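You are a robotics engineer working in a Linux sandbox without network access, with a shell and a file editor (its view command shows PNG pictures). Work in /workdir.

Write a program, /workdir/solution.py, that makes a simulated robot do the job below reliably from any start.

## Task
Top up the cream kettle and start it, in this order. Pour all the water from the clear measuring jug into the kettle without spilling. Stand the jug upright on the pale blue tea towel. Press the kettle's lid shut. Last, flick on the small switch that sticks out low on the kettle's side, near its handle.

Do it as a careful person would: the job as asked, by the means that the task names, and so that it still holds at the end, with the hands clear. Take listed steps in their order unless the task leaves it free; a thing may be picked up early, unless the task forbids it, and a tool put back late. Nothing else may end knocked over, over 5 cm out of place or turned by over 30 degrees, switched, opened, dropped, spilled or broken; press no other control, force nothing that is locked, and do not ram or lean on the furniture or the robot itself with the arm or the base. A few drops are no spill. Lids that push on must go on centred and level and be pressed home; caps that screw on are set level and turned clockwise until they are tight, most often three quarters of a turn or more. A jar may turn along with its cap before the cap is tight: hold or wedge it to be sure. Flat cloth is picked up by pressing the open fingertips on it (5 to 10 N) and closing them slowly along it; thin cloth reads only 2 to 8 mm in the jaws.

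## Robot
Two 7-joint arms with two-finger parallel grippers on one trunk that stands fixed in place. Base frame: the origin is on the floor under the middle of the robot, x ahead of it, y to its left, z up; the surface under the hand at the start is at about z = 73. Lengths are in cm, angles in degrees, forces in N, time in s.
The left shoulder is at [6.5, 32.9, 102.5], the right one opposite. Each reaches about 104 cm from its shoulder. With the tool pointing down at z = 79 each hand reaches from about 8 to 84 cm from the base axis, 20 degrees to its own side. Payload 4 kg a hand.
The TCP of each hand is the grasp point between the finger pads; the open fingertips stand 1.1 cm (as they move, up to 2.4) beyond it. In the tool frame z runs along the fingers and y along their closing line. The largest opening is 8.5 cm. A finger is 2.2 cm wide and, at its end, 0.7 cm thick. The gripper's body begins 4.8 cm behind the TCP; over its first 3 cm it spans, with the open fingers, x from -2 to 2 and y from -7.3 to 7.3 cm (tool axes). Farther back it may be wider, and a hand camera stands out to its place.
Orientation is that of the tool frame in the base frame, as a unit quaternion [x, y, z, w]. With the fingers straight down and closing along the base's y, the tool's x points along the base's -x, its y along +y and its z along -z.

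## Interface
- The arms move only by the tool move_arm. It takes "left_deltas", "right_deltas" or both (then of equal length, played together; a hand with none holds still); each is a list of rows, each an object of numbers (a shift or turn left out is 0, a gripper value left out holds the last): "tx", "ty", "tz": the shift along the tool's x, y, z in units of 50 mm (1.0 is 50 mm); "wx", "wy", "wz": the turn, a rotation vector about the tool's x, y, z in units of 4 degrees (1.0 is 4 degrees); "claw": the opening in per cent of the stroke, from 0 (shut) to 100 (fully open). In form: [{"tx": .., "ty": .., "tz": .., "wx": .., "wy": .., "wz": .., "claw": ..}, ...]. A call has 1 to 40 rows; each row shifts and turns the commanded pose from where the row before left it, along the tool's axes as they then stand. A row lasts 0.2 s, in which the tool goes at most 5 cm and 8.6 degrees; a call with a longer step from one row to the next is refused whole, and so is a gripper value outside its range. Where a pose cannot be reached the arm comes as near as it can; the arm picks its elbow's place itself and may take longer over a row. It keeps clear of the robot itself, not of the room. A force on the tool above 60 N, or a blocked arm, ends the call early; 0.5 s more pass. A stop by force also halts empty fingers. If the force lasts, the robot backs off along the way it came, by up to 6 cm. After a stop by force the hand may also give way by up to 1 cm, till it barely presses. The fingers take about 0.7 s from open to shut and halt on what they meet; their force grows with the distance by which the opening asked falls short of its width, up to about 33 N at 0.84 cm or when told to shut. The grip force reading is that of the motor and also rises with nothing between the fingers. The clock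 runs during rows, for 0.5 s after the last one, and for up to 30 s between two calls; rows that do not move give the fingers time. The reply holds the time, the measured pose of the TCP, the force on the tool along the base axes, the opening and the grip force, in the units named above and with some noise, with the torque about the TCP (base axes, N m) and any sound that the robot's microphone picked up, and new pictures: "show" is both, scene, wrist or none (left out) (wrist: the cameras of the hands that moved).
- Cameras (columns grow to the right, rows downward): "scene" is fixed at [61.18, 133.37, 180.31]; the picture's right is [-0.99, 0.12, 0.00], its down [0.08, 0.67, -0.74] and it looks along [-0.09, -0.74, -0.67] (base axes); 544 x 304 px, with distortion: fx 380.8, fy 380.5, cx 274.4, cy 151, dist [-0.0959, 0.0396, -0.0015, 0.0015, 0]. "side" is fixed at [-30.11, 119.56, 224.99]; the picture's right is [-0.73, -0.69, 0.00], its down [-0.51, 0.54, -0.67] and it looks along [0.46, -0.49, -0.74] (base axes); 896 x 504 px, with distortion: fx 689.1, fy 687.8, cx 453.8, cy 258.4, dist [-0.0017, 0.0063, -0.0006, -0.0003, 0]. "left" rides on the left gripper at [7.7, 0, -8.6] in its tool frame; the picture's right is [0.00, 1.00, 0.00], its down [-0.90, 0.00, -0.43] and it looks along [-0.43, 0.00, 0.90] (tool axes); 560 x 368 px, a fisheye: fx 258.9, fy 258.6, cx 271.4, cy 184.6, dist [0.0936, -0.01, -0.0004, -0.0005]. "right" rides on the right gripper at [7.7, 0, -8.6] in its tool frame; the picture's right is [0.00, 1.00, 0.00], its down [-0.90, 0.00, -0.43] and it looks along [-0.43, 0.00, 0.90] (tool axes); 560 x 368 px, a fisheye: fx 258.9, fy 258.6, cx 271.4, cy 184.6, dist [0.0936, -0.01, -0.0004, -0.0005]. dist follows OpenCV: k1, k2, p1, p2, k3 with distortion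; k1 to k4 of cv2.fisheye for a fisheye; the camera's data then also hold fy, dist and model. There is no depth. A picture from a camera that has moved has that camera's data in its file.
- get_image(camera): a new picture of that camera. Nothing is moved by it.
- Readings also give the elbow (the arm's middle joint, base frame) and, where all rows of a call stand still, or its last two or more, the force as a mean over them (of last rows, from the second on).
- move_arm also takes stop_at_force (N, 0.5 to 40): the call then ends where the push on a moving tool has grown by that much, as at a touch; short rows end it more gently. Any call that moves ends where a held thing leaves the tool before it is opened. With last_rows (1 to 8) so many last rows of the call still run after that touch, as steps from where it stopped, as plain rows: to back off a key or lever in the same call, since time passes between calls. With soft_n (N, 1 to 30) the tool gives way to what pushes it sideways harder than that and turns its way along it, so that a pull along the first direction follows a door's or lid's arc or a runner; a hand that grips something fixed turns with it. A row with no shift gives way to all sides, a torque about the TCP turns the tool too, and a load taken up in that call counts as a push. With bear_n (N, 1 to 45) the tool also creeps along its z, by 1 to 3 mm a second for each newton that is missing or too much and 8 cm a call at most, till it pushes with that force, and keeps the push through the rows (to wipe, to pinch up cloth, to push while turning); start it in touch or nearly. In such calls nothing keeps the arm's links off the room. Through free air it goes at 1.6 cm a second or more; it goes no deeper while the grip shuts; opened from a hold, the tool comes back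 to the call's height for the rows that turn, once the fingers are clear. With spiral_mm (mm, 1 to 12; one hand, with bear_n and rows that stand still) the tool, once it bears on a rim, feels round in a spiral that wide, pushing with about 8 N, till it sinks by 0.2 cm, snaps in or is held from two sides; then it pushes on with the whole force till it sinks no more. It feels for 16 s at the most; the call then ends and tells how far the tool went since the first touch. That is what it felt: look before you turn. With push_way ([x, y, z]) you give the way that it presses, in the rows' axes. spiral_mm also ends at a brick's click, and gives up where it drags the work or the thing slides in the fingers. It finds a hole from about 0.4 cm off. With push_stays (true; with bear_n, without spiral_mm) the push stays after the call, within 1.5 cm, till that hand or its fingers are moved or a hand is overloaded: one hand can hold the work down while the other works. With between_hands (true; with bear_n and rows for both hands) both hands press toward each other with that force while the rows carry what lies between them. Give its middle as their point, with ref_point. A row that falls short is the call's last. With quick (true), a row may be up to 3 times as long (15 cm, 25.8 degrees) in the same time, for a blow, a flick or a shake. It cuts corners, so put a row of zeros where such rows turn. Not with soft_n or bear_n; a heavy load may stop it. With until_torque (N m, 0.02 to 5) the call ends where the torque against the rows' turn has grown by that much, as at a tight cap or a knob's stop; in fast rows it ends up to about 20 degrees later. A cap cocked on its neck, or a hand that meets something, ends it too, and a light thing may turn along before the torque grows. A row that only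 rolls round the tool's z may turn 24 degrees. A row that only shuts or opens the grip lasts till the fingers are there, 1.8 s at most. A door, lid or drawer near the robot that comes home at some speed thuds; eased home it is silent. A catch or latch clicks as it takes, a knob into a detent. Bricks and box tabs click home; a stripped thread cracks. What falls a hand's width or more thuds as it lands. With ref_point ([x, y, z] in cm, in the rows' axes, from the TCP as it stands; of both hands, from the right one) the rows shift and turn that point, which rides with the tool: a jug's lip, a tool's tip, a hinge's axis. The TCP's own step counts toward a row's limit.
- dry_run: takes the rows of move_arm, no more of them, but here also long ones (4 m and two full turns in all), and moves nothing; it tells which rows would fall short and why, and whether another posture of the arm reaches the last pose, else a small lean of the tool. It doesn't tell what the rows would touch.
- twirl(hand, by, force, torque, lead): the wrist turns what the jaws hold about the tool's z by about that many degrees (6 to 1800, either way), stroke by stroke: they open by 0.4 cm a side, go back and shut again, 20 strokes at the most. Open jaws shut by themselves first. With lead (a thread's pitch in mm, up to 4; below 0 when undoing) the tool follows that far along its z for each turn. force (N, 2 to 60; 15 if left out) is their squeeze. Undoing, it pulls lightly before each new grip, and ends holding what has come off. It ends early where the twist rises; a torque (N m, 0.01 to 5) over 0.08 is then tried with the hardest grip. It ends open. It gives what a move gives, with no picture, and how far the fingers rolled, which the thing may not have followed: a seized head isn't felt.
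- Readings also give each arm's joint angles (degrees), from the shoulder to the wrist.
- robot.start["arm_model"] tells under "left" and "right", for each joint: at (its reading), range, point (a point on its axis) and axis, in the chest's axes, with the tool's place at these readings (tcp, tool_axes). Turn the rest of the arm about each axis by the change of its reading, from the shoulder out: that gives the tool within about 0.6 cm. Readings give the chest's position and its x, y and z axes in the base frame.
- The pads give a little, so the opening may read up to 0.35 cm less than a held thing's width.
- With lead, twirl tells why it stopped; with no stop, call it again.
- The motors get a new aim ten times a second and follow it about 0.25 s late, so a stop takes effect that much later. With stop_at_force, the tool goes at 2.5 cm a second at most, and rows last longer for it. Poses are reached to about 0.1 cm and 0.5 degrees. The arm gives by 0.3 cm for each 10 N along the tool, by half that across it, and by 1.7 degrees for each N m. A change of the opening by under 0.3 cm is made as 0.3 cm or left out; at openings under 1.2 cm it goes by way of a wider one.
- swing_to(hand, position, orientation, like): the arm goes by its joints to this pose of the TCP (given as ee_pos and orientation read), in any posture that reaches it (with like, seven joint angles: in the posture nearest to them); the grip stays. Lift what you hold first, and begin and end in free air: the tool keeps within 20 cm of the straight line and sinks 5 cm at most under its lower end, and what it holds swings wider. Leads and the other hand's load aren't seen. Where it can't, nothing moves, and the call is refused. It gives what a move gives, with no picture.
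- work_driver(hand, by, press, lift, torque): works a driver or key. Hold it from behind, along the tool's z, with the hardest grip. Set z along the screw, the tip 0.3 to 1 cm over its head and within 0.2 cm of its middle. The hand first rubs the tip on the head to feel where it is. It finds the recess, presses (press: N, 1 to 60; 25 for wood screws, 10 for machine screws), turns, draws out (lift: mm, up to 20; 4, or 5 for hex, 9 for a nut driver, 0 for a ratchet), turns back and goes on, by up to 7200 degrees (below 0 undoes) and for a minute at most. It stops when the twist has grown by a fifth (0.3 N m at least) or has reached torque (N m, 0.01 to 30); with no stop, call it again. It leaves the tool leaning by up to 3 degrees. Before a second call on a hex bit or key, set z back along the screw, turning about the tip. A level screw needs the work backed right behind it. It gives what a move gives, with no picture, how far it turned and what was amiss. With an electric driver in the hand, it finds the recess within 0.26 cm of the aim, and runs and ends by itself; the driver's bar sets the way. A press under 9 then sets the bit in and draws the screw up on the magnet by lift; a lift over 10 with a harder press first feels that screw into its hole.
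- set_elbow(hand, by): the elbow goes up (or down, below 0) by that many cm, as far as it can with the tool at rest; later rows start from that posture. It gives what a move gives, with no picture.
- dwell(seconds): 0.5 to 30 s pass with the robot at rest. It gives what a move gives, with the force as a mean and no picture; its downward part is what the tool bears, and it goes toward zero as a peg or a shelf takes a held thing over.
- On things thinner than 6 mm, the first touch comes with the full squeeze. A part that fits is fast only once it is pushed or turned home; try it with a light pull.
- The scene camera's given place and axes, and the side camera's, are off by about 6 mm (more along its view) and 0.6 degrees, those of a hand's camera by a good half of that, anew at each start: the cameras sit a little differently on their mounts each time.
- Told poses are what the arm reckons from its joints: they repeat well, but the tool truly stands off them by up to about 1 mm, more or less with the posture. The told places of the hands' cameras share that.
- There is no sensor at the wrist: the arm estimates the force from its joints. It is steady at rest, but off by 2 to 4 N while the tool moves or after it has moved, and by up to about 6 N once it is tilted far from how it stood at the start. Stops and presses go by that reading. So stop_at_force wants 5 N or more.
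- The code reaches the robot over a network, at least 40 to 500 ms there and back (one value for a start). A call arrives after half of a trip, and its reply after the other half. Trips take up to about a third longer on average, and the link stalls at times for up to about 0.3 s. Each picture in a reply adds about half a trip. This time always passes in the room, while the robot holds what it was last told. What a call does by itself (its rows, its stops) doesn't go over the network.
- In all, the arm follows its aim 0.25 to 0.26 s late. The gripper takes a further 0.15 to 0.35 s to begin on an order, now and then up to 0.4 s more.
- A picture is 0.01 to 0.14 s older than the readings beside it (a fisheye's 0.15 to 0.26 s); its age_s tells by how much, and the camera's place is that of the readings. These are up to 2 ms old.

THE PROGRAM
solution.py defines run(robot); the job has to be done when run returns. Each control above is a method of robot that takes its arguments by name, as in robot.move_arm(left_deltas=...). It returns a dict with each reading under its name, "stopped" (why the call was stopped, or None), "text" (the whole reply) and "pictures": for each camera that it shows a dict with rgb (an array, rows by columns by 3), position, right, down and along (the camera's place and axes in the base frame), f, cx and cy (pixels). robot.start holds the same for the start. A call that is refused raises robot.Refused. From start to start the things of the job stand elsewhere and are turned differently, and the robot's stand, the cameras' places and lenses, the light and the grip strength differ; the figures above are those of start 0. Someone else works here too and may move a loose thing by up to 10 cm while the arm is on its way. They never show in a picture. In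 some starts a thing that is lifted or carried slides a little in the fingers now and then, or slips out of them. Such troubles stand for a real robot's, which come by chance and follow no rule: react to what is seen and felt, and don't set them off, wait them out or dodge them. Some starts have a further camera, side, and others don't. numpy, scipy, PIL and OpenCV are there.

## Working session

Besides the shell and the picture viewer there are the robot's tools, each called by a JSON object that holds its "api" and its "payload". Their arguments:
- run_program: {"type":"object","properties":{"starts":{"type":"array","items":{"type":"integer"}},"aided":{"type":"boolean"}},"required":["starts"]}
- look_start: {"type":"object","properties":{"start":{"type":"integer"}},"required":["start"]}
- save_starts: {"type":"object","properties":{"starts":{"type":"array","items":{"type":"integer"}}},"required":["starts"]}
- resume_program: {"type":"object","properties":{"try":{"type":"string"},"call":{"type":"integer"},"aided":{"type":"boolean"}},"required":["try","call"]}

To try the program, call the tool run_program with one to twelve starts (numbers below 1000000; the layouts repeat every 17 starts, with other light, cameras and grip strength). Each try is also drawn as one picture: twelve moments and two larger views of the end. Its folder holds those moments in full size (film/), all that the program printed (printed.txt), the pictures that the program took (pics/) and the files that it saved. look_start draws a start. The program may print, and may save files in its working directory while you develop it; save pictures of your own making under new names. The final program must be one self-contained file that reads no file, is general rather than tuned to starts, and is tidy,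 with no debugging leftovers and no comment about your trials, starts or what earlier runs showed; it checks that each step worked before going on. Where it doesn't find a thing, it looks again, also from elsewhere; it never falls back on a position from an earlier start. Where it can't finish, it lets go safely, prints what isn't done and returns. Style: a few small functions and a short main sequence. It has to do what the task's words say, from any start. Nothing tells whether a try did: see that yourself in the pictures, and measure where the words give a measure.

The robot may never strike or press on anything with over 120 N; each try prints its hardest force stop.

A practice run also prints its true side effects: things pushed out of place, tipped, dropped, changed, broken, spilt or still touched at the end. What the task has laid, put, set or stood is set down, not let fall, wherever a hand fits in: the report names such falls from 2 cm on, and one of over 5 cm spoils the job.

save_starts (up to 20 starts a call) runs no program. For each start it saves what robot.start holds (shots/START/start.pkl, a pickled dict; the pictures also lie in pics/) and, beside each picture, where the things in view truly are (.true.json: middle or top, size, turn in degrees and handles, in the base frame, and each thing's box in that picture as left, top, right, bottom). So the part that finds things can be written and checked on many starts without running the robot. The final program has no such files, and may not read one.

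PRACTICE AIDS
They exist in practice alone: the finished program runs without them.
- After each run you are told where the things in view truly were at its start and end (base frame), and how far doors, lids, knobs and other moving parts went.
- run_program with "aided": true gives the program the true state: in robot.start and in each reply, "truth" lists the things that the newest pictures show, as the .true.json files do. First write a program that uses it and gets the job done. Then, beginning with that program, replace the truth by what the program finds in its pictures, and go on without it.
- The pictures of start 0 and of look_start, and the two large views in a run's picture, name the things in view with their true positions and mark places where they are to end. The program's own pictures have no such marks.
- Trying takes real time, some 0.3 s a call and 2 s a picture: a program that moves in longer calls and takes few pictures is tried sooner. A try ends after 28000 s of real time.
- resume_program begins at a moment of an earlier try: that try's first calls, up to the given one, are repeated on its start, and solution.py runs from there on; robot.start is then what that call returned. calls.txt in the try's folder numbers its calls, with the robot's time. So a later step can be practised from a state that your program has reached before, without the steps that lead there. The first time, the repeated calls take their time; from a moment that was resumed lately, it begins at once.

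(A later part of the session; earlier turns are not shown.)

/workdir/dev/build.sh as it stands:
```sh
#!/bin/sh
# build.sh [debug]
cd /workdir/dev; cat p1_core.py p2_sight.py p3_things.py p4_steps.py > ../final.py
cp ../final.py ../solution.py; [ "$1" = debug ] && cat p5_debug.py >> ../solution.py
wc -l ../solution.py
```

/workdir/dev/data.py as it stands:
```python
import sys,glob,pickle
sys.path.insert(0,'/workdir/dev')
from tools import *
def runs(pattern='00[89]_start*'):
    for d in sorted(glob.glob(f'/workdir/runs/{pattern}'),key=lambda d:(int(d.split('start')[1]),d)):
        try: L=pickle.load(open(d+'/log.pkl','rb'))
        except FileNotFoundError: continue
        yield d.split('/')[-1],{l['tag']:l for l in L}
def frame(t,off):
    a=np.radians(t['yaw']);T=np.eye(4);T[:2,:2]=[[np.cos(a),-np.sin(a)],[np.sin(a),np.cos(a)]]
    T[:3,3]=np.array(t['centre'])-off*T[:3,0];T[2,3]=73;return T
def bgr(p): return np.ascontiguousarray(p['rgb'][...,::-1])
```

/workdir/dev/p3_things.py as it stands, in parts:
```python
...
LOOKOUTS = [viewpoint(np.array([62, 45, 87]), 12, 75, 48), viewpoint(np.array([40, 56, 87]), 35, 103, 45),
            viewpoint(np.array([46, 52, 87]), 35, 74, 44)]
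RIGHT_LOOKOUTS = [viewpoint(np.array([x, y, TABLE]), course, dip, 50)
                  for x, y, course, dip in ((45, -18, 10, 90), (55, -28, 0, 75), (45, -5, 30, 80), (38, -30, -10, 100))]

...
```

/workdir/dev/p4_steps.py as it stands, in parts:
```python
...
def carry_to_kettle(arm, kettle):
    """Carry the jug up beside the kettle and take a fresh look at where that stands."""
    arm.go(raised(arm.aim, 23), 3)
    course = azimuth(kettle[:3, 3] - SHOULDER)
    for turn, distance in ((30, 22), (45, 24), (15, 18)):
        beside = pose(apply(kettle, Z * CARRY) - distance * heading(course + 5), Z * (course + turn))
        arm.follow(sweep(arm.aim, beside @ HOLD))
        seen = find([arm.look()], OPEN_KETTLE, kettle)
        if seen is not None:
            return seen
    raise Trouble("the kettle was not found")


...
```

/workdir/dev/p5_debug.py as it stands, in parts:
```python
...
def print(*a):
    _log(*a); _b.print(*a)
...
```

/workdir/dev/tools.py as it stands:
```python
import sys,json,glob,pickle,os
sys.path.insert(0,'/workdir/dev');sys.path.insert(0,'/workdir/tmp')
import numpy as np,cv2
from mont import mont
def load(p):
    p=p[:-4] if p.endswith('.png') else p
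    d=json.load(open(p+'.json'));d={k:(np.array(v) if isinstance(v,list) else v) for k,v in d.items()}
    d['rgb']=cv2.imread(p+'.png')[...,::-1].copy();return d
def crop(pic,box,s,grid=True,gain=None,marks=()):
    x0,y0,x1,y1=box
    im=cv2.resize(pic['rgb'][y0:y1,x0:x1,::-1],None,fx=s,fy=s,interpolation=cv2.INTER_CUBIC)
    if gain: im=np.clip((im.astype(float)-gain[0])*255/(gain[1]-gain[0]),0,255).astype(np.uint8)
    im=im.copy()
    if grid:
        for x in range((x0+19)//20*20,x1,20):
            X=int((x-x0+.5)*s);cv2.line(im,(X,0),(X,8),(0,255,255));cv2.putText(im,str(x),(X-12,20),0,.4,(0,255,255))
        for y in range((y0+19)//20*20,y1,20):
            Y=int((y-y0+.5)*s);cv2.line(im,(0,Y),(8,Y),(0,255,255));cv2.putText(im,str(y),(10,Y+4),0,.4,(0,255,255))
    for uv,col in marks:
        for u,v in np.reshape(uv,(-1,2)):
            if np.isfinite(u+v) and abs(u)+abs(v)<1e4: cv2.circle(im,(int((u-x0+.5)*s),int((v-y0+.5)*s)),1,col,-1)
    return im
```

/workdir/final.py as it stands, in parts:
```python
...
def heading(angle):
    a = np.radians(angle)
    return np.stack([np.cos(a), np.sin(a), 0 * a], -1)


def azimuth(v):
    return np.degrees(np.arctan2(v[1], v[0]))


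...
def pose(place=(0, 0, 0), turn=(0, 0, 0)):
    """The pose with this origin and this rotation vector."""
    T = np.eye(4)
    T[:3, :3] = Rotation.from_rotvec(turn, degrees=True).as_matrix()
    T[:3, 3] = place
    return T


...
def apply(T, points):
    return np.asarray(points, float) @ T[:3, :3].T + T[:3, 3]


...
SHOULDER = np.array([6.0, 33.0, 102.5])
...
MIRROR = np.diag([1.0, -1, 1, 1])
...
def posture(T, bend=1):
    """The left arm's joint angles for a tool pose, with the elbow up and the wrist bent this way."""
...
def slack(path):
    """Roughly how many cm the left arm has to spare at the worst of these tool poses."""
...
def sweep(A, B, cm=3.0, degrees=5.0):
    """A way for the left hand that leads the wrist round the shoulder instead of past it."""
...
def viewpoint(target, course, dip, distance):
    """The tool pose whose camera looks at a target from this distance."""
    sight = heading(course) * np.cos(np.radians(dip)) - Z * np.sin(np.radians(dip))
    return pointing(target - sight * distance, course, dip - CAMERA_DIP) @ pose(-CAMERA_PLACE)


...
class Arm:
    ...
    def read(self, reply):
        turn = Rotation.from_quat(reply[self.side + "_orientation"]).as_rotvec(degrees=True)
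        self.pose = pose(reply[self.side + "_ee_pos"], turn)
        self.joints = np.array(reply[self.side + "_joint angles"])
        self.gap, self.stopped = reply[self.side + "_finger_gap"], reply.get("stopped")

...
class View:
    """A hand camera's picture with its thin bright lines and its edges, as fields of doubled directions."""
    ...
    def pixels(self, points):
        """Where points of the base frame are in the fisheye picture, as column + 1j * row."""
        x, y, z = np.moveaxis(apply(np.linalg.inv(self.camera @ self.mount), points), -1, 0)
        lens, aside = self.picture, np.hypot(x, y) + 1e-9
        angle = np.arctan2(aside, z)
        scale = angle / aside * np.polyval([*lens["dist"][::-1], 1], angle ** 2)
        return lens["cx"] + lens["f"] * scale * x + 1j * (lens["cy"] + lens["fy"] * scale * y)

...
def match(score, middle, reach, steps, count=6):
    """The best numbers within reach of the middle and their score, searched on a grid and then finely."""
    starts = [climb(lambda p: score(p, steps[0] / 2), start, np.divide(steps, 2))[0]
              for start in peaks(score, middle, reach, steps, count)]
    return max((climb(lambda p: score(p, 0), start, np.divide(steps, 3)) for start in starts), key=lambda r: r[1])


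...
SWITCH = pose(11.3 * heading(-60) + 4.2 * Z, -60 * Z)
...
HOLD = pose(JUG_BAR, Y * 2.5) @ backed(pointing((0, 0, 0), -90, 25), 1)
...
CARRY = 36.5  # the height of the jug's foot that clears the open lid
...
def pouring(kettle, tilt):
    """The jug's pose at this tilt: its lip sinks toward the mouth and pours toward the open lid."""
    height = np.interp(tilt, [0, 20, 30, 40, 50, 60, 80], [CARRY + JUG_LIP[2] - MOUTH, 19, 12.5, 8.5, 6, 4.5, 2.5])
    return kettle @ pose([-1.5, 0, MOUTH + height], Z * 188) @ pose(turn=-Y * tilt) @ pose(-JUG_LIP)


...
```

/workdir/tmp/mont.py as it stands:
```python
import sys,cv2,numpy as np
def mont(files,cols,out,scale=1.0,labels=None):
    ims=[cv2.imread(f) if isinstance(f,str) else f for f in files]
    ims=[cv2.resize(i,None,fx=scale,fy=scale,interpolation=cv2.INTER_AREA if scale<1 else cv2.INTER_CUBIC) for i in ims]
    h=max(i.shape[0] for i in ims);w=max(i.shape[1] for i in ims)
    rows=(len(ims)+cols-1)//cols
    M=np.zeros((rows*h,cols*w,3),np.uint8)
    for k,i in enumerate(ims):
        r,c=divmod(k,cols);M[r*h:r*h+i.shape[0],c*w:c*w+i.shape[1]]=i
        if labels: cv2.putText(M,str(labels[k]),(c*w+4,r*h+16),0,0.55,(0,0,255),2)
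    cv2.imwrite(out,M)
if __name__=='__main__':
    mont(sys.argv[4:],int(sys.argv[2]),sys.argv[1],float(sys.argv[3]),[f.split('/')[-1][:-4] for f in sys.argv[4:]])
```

{"api": "run_program", "payload": {"starts": [9,13,16]}}

```text
start 9: the program ran to its end; ended at 205 s after 75 calls; force stops 0; side effects: none; picture: runs/010_start9/film.png
truly, at the start (base frame, cm): measuring jug middle [33.7, 56.4, 80.2], turned -163.0 degrees; kettle middle [72.0, 50.6, 84.4], turned -90.0 degrees; tea towel middle [49.9, -25.1, 73.1], its own corners [[62.8, -7.1, 73.1], [33.0, -12.1, 73.1], [37.5, -42.2, 73.1], [67.3, -37.1, 73.1]], 100% lying open; kettle lid middle [72.1, 48.4, 100.2], turned to 82.0 degrees (shut 0.0, open 82.0); kettle switch middle [62.4, 48.2, 76.8], turned to 0.0 degrees (shut 0.0, open 14.0); mug middle [45.0, 36.3, 77.7], turned 180.0 degrees
truly, at the end (base frame, cm): measuring jug middle [50.9, -24.3, 80.3], turned 17.0 degrees; kettle middle [72.0, 50.6, 84.4], turned -90.0 degrees; tea towel middle [49.9, -25.1, 73.1], its own corners [[62.8, -7.1, 73.1], [33.0, -12.1, 73.1], [37.5, -42.2, 73.1], [67.3, -37.1, 73.1]], 100% lying open; kettle lid middle [72.1, 53.4, 94.5], turned to -0.0 degrees (shut 0.0, open 82.0); kettle switch middle [62.5, 48.3, 75.8], turned to 14.0 degrees (shut 0.0, open 14.0); mug middle [45.0, 36.3, 77.7], turned 180.0 degrees; mug middle [60.0, 26.3, 77.7], turned -100.0 degrees; flask cup middle [80.0, 20.0, 96.2], turned -90.0 degrees; kettle base middle [72.0, 53.8, 74.1], turned -90.0 degrees; mug middle [42.0, 19.3, 77.7], turned -140.0 degrees; vacuum flask middle [80.0, 20.0, 85.6], turned -90.0 degrees
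truly, parts that move: kettle lid turns from 0 (shut) to 82 (open) degrees: 82 at the start, -0 to 82 on the way, -0 at the end; kettle switch turns from 0 (shut) to 14 (open) degrees: 0 at the start, 0 to 14 on the way, 14 at the end
Done: the kettle is topped up, shut and switched on, and the jug stands on the towel.

start 13: the program ran to its end; ended at 212 s after 77 calls; force stops 0; side effects: none; picture: runs/010_start13/film.png
truly, at the start (base frame, cm): measuring jug middle [30.4, 40.7, 80.2], turned 111.0 degrees; kettle middle [67.0, 50.6, 84.4], turned -90.0 degrees; tea towel middle [44.9, -25.1, 73.1], its own corners [[57.8, -7.1, 73.1], [28.0, -12.1, 73.1], [32.5, -42.1, 73.1], [62.3, -37.1, 73.1]], 100% lying open; kettle lid middle [67.1, 48.4, 100.2], turned to 82.0 degrees (shut 0.0, open 82.0); kettle switch middle [57.4, 48.2, 76.8], turned to 0.0 degrees (shut 0.0, open 14.0); mug middle [37.0, 4.1, 77.7], turned -140.0 degrees; mug middle [40.0, 21.2, 77.7], turned 180.0 degrees
truly, at the end (base frame, cm): measuring jug middle [46.7, -24.3, 80.3], turned 17.0 degrees; kettle middle [67.0, 50.6, 84.4], turned -90.0 degrees; tea towel middle [44.9, -25.1, 73.1], its own corners [[57.8, -7.1, 73.1], [28.0, -12.1, 73.1], [32.5, -42.1, 73.1], [62.3, -37.1, 73.1]], 100% lying open; kettle lid middle [67.1, 53.4, 94.5], turned to -0.0 degrees (shut 0.0, open 82.0); kettle switch middle [57.5, 48.3, 75.8], turned to 14.0 degrees (shut 0.0, open 14.0); flask cup middle [75.0, 20.0, 96.2], turned -90.0 degrees; mug middle [40.0, 21.2, 77.7], turned 180.0 degrees; kettle base middle [67.0, 53.8, 74.1], turned -90.0 degrees; vacuum flask middle [75.0, 20.0, 85.6], turned -90.0 degrees; mug middle [55.0, 11.1, 77.7], turned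 -100.0 degrees
truly, parts that move: kettle lid turns from 0 (shut) to 82 (open) degrees: 82 at the start, -0 to 82 on the way, -0 at the end; kettle switch turns from 0 (shut) to 14 (open) degrees: 0 at the start, 0 to 14 on the way, 14 at the end
Done: the kettle is topped up, shut and switched on, and the jug stands on the towel.

start 16: the program ran to its end; ended at 204 s after 65 calls; force stops 0; side effects: none; picture: runs/010_start16/film.png
truly, at the start (base frame, cm): measuring jug middle [30.0, 58.7, 80.2], turned 96.0 degrees; kettle middle [67.0, 50.6, 84.4], turned -90.0 degrees; tea towel middle [44.9, -25.1, 73.1], its own corners [[57.8, -7.1, 73.1], [28.0, -12.1, 73.1], [32.5, -42.1, 73.1], [62.3, -37.1, 73.1]], 100% lying open; kettle lid middle [67.1, 48.4, 100.2], turned to 82.0 degrees (shut 0.0, open 82.0); kettle switch middle [57.4, 48.2, 76.8], turned to 0.0 degrees (shut 0.0, open 14.0); mug middle [37.0, 5.2, 77.7], turned -140.0 degrees
truly, at the end (base frame, cm): measuring jug middle [46.5, -23.7, 80.3], turned 15.0 degrees; kettle middle [67.0, 50.6, 84.4], turned -90.0 degrees; tea towel middle [44.9, -25.1, 73.1], its own corners [[57.8, -7.1, 73.1], [28.0, -12.1, 73.1], [32.5, -42.1, 73.1], [62.3, -37.1, 73.1]], 100% lying open; kettle lid middle [67.1, 53.4, 94.5], turned to -0.0 degrees (shut 0.0, open 82.0); kettle switch middle [57.5, 48.3, 75.8], turned to 14.0 degrees (shut 0.0, open 14.0); flask cup middle [75.0, 20.0, 96.2], turned -90.0 degrees; mug middle [40.0, 22.2, 77.7], turned 180.0 degrees; kettle base middle [67.0, 53.8, 74.1], turned -90.0 degrees; vacuum flask middle [75.0, 20.0, 85.6], turned -90.0 degrees; mug middle [55.0, 12.2, 77.7], turned -100.0 degrees
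truly, parts that move: kettle lid turns from 0 (shut) to 82 (open) degrees: 82 at the start, -0 to 82 on the way, -0 at the end; kettle switch turns from 0 (shut) to 14 (open) degrees: 0 at the start, 0 to 14 on the way, 14 at the end
Done: the kettle is topped up, shut and switched on, and the jug stands on the towel.
```

```bash
cd /workdir
cat runs/010_start13/out.txt; grep -hv swing runs/010_start9/out.txt runs/010_start16/out.txt | cut -c1-110
```

```text
  swing right [27, -7, -1, 105, 9, 58, -21] 
  swing left [-10, -10, 2, 97, 1, 52, -1] [-12, -9, 0, 97, 0, 52, 0]
  swing left [-31, 11, 4, 66, -1, 91, 0] [-34, 11, 0, 65, 0, 91, -1]
  swing left [-2, -26, -1, 115, 26, 57, -41] [-1, -26, 0, 115, 26, 58, -42]
camera_mount survey  [0.03, 0.2, -0.02, 0.12] score 0.81 next - cpu 1.1
find survey the jug [31.02, 39.3, 111.58] score 0.29 next 0.16 cpu 4.4
find survey the kettle [66.97, 53.7, -90.42] score 0.66 next 0.03 cpu 4.0
plan -50
  swing left [-32, -7, 2, 96, 0, 91, -77] [-35, -7, 0, 96, 0, 91, -77]
find approach the jug [31.09, 39.22, 111.63] score 0.51 next 0.19 cpu 0.7
find approach the jug [31.1, 39.23, 111.62] score 0.45 next 0.19 cpu 0.8
find turn_jug the jug [31.04, 39.31, 60.96] score 0.45 next 0.2 cpu 0.7
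plan 0
  swing left [-42, 10, -2, 95, 66, 0, -40] [-40, 10, 0, 95, 72, 0, -45]
  swing left [-84, 3, 11, 103, 142, -101, -54] [-94, 3, 0, 103, 143, -100, -55]
find approach the jug [31.19, 39.46, 61.88] score 0.5 next 0.24 cpu 0.8
find approach the jug [31.19, 39.43, 61.88] score 0.53 next 0.21 cpu 0.8
find carry_to_kettle the kettle [67.05, 53.71, -90.88] score 0.41 next 0.22 cpu 0.7
in_hand pour  [0.14, -0.1, 0.67] score 0.44 next - cpu 0.4
find_towel stand_on_towel  [45.5, -24.62, 10.69] score 0.68 next - cpu 0.3
  swing right [-27, 6, 6, 74, -1, 100, -82] 
in_hand set_down  [0.0, -0.88, 2.71] score 0.43 next - cpu 0.4
touch 6 True above end 1.66
find stand_on_towel the jug [45.38, -24.98, 15.51] score 0.43 next 0.15 cpu 0.8
  swing left [-10, 10, 0, 95, 76, 0, -65] [-10, 10, 0, 95, 65, 0, -54]
  swing left [-20, 7, -2, 96, 1, 37, -1] [-19, 7, 0, 95, 0, 37, 0]
find shut_lid the kettle [67.04, 53.7, -90.38] score 0.71 next - cpu 0.6
touch 10 True above end 1.99
find shut_lid the kettle [67.13, 53.68, -90.46] score 0.59 next 0.19 cpu 0.6
  swing left [-12, 9, -1, 82, 5, 73, 161] [-11, 9, 0, 82, 6, 73, 160]
find switch_on the kettle [67.14, 53.63, -90.12] score 0.43 next 0.36 cpu 0.7
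touch 8 False above end 0.27
Done: the kettle is topped up, shut and switched on, and the jug stands on the towel.
camera_mount survey  [-0.2, -0.34, 0.15, -0.29] score 0.79 next - cpu 1.0
find survey the jug [35.34, 57.32, -162.58] score 0.29 next 0.17 cpu 4.0
find survey the kettle [72.16, 54.12, -91.33] score 0.6 next 0.03 cpu 4.2
plan -100
find approach the jug [35.21, 56.75, -163.29] score 0.49 next 0.18 cpu 0.8
find approach the jug [35.27, 56.85, -163.29] score 0.4 next - cpu 0.8
find turn_jug the jug [35.33, 56.85, 97.63] score 0.47 next 0.17 cpu 0.7
plan 0
find approach the jug [35.47, 56.93, 98.04] score 0.46 next 0.17 cpu 0.7
find approach the jug [35.4, 56.77, 97.92] score 0.57 next 0.23 cpu 0.9
find carry_to_kettle the kettle [72.41, 53.79, -91.42] score 0.37 next 0.22 cpu 0.8
in_hand pour  [0.44, 0.19, 1.33] score 0.37 next - cpu 0.4
find_towel stand_on_towel  [49.88, -24.54, 10.5] score 0.81 next - cpu 0.3
in_hand set_down  [0.24, 0.12, 0.58] score 0.33 next - cpu 0.3
touch 6 True above end 1.65
find stand_on_towel the jug [49.61, -24.89, 16.28] score 0.44 next 0.15 cpu 0.9
find shut_lid the kettle [72.1, 54.03, -90.63] score 0.68 next - cpu 0.9
touch 10 True above end 1.98
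find shut_lid the kettle [72.14, 53.97, -90.96] score 0.56 next 0.32 cpu 0.6
find switch_on the kettle [72.07, 53.66, -90.29] score 0.43 next 0.33 cpu 0.7
touch 8 False above end 0.29
Done: the kettle is topped up, shut and switched on, and the jug stands on the towel.
camera_mount survey  [-0.28, -0.28, -0.32, -0.15] score 0.82 next - cpu 1.0
find survey the jug [30.23, 57.5, 96.83] score 0.3 next 0.18 cpu 4.4
find survey the kettle [67.08, 53.9, -90.5] score 0.7 next 0.03 cpu 4.1
plan 0
find approach the jug [30.22, 57.34, 96.38] score 0.58 next 0.21 cpu 0.8
find approach the jug [30.08, 57.35, 95.88] score 0.65 next 0.23 cpu 0.9
find carry_to_kettle the kettle [67.08, 53.72, -91.17] score 0.43 next 0.24 cpu 0.6
in_hand pour  [0.12, -0.28, 1.21] score 0.49 next - cpu 0.3
find_towel stand_on_towel  [45.83, -24.33, 4.5] score 0.65 next - cpu 0.3
in_hand set_down  [-0.06, -1.08, 6.92] score 0.47 next - cpu 0.4
touch 6 True above end 1.88
find stand_on_towel the jug [45.18, -24.23, 13.21] score 0.53 next 0.22 cpu 1.0
find shut_lid the kettle [67.03, 53.87, -90.21] score 0.75 next 0.38 cpu 0.7
touch 10 True above end 1.99
find shut_lid the kettle [67.13, 53.85, -90.38] score 0.63 next 0.35 cpu 0.6
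find switch_on the kettle [66.95, 53.84, -90.04] score 0.48 next - cpu 0.7
touch 8 False above end 0.31
Done: the kettle is topped up, shut and switched on, and the jug stands on the towel.
```

View /workdir/runs/010_start16/film.png

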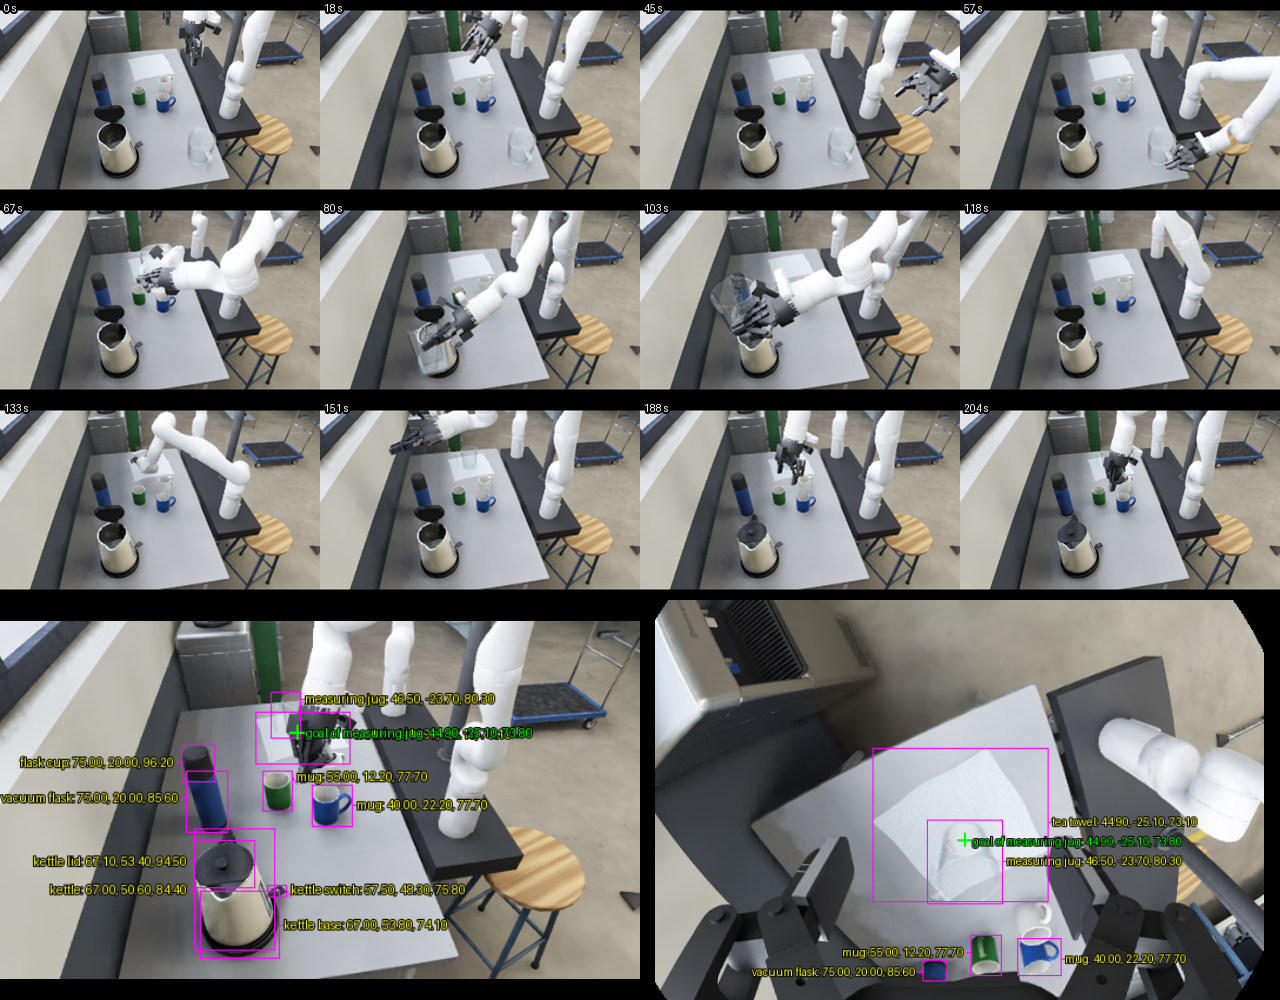

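```bash
cd /workdir && ls runs/010_start16/pics | grep png | tr '\n' ' ' && cd runs/010_start16/pics && python /workdir/tmp/mont.py /workdir/tmp/m.png 3 0.8 $(ls *left.png | head -4 | tail -3) $(ls *left.png | head -7 | tail -1) $(ls *right.png | tail -1) $(ls *left.png | tail -6 | head -1)
```

```text
000_left.png 000_right.png 000_scene.png 000_side.png 005_left.png 007_left.png 010_left.png 016_left.png 019_left.png 027_left.png 029_left.png 041_right.png 050_left.png 059_left.png 068_left.png 076_left.png 077_left.png 081_left.png 088_left.png 
```

View /workdir/tmp/m.png

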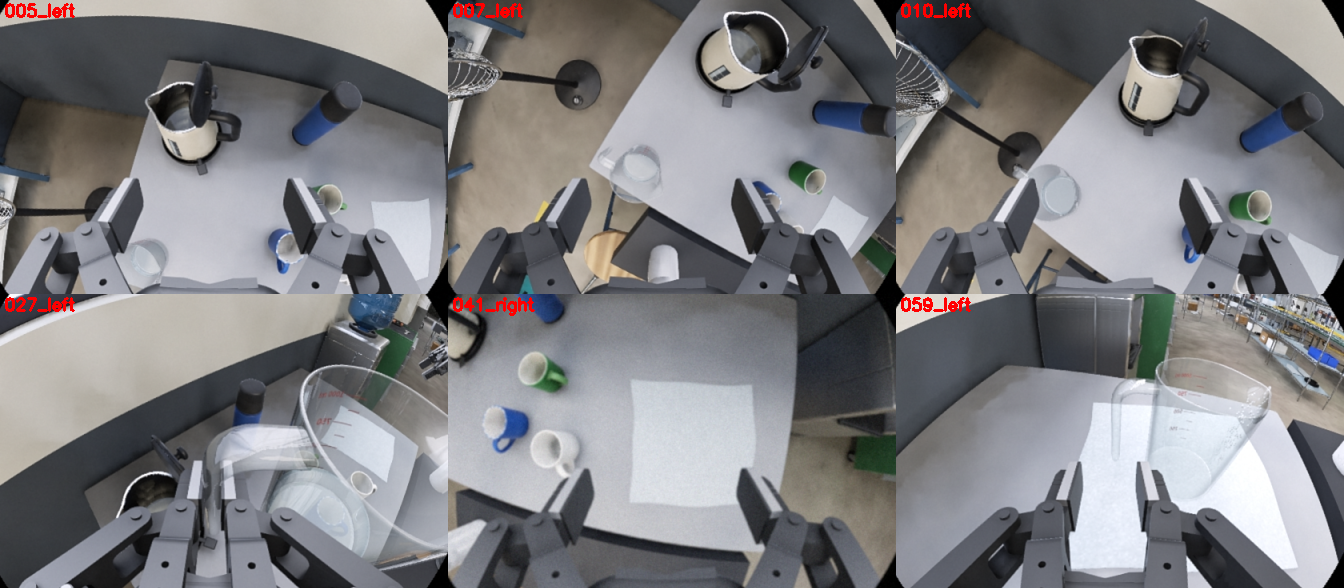

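```bash
cd /workdir && cat > tmp/t.py <<'E'
import sys,time;sys.path.insert(0,'/workdir/dev')
from data import *
exec(open('/workdir/final.py').read())
np.set_printoptions(linewidth=200,suppress=True,precision=0)
n,L=next(runs());l=L['look'];v=View(l['pic'],l['tool'],np.eye(4))
def px(T,P): return v.pixels(apply(l['tool']@np.linalg.inv(T),P))
for turn,d in ((40,22),(30,22),(35,28),(35,32),(28,32),(25,28),(45,32),(20,34)):
    o=[]
    for k in([67,53.8],[77,53.8],[67,58.8],[77,58.8]):
        K=pose([*k,73],Z*-90);c=azimuth(K[:3,3]-SHOULDER);T=pose(apply(K,Z*CARRY)-d*heading(c+5),Z*(c+turn))@HOLD
        o.append((round(slack([T])),round(slack(sweep(T,pouring(K,0)@HOLD)))))
    print(turn,d,px(T,apply(K,Z*21.2)),px(T,SWITCH[:3,3]@K[:3,:3].T+K[:3,3]),o,posture(T,-1))
for T in (viewpoint(np.array([34,47,87]),35,92,43),): print(T[:3,3],posture(T),slack([T]))
for a in ((40,-22,10,92),(48,-30,0,85),(40,-8,30,85),(36,-30,-10,100)):
    T=viewpoint(np.array([*a[:2],73]),*a[2:],50);print(T[:3,3],posture(MIRROR@T@MIRROR),slack([MIRROR@T@MIRROR]))
E
python tmp/t.py | sed 's/\(\.[0-9]\)[0-9]*/\1/g'
```

```text
40 22 (208.7+237.6j) (268.9+303.6j) [(11, 11), (12, 11), (11, 11), (12, 8)] [-52.  28.   0.  76. 113. -78. -83.]
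30 22 (193.1+257.0j) (263.3+311.2j) [(8, 8), (9, 9), (8, 9), (9, 8)] [-51.  36.   0.  63. 115. -88. -84.]
35 28 (171.6+227.9j) (240.2+291.9j) [(8, 9), (10, 10), (9, 9), (10, 8)] [-55.  25.   0.  82. 114. -84. -78.]
35 32 (154.4+216.2j) (223.9+281.8j) [(8, 8), (10, 10), (8, 8), (10, 8)] [-57.  20.   0.  88. 115. -85. -75.]
28 32 (139.0+234.2j) (216.9+291.9j) [(6, 6), (8, 8), (7, 7), (8, 8)] [-55.  25.   0.  82. 116. -91. -75.]
25 28 (152.8+252.4j) (232.5+304.2j) [(6, 7), (7, 8), (7, 7), (8, 8)] [-52.  31.   0.  70. 116. -92. -78.]
45 32 (178.5+194.7j) (235.6+269.2j) [(9, 9), (12, 11), (10, 10), (13, 8)] [-59.  14.   0.  98. 112. -77. -75.]
20 34 (113.5+253.5j) (201.0+301.5j) [(5, 5), (6, 6), (5, 5), (6, 6)] [-54.  27.   0.  77. 118. -97. -73.]
[ 32.  46. 119.] [-19. -19.   0. 100.   6.  77. -16.] 12.7
[ 38. -22. 112.] [ 23. -13.   0. 109.   6.  62. -15.] 17.8
[ 41. -30. 111.] [  9. -15.   0. 114.   6.  51. -11.] 15.3
[ 34. -11. 111.] [ 43. -15.   0. 114.   9.  51. -17.] 15.4
[ 40. -31. 112.] [  9.  -8.   0. 102.   5.  71. -20.] 14.7
```

```bash
cd /workdir && python - <<'E'
s=open('dev/p3_things.py').read()
s=s.replace("viewpoint(np.array([46, 52, 87]), 35, 74, 44)","viewpoint(np.array([34, 47, 87]), 35, 92, 43)")
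s=s.replace("((45, -18, 10, 90), (55, -28, 0, 75), (45, -5, 30, 80), (38, -30, -10, 100))","((40, -22, 10, 92), (48, -30, 0, 85), (40, -8, 30, 85), (36, -30, -10, 100))")
open('dev/p3_things.py','w').write(s)
s=open('dev/p4_steps.py').read()
s=s.replace("((30, 22), (45, 24), (15, 18))","((45, 32), (30, 30), (55, 26))")
open('dev/p4_steps.py','w').write(s)
E
dev/build.sh debug
cat > tmp/stats.py <<'E'
import sys,glob,re,collections,numpy as np
S=collections.defaultdict(list)
for pat in sys.argv[1:]:
  for d in sorted(glob.glob(f'/workdir/runs/{pat}')):
    try: T=open(d+'/out.txt').read().split('\n')
    except FileNotFoundError: print(d,'no log');continue
    prev=None
    for l in T:
        m=re.match(r'(\w+ \w+ ?(?:the \w+)?) +(\[.*\]) score (\S+) next (\S+)',l)
        if m:
            k=m[1].strip();S[k].append((float(m[3]),0 if m[4]=='-' else float(m[4])))
            if k=='in_hand set_down': S['slip'].append((eval(m[2])[2],eval(m[2])[2]))
        elif l.startswith('touch'):
            w=l.split();S[f'touch {w[1]} {w[2]}'].append((float(w[-1]),)*2)
        elif l.startswith(('Trying','Stopped','The hand')): print(d[-14:],l[:150])
for k,v in S.items():
    v=np.array(v);print(f'{k:36s} n {len(v):3d} low',np.sort(v[:,0])[:4],'med',round(np.median(v[:,0]),2),'2nd high',np.sort(v[:,1])[-3:])
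E
```

```text
792 ../solution.py
```

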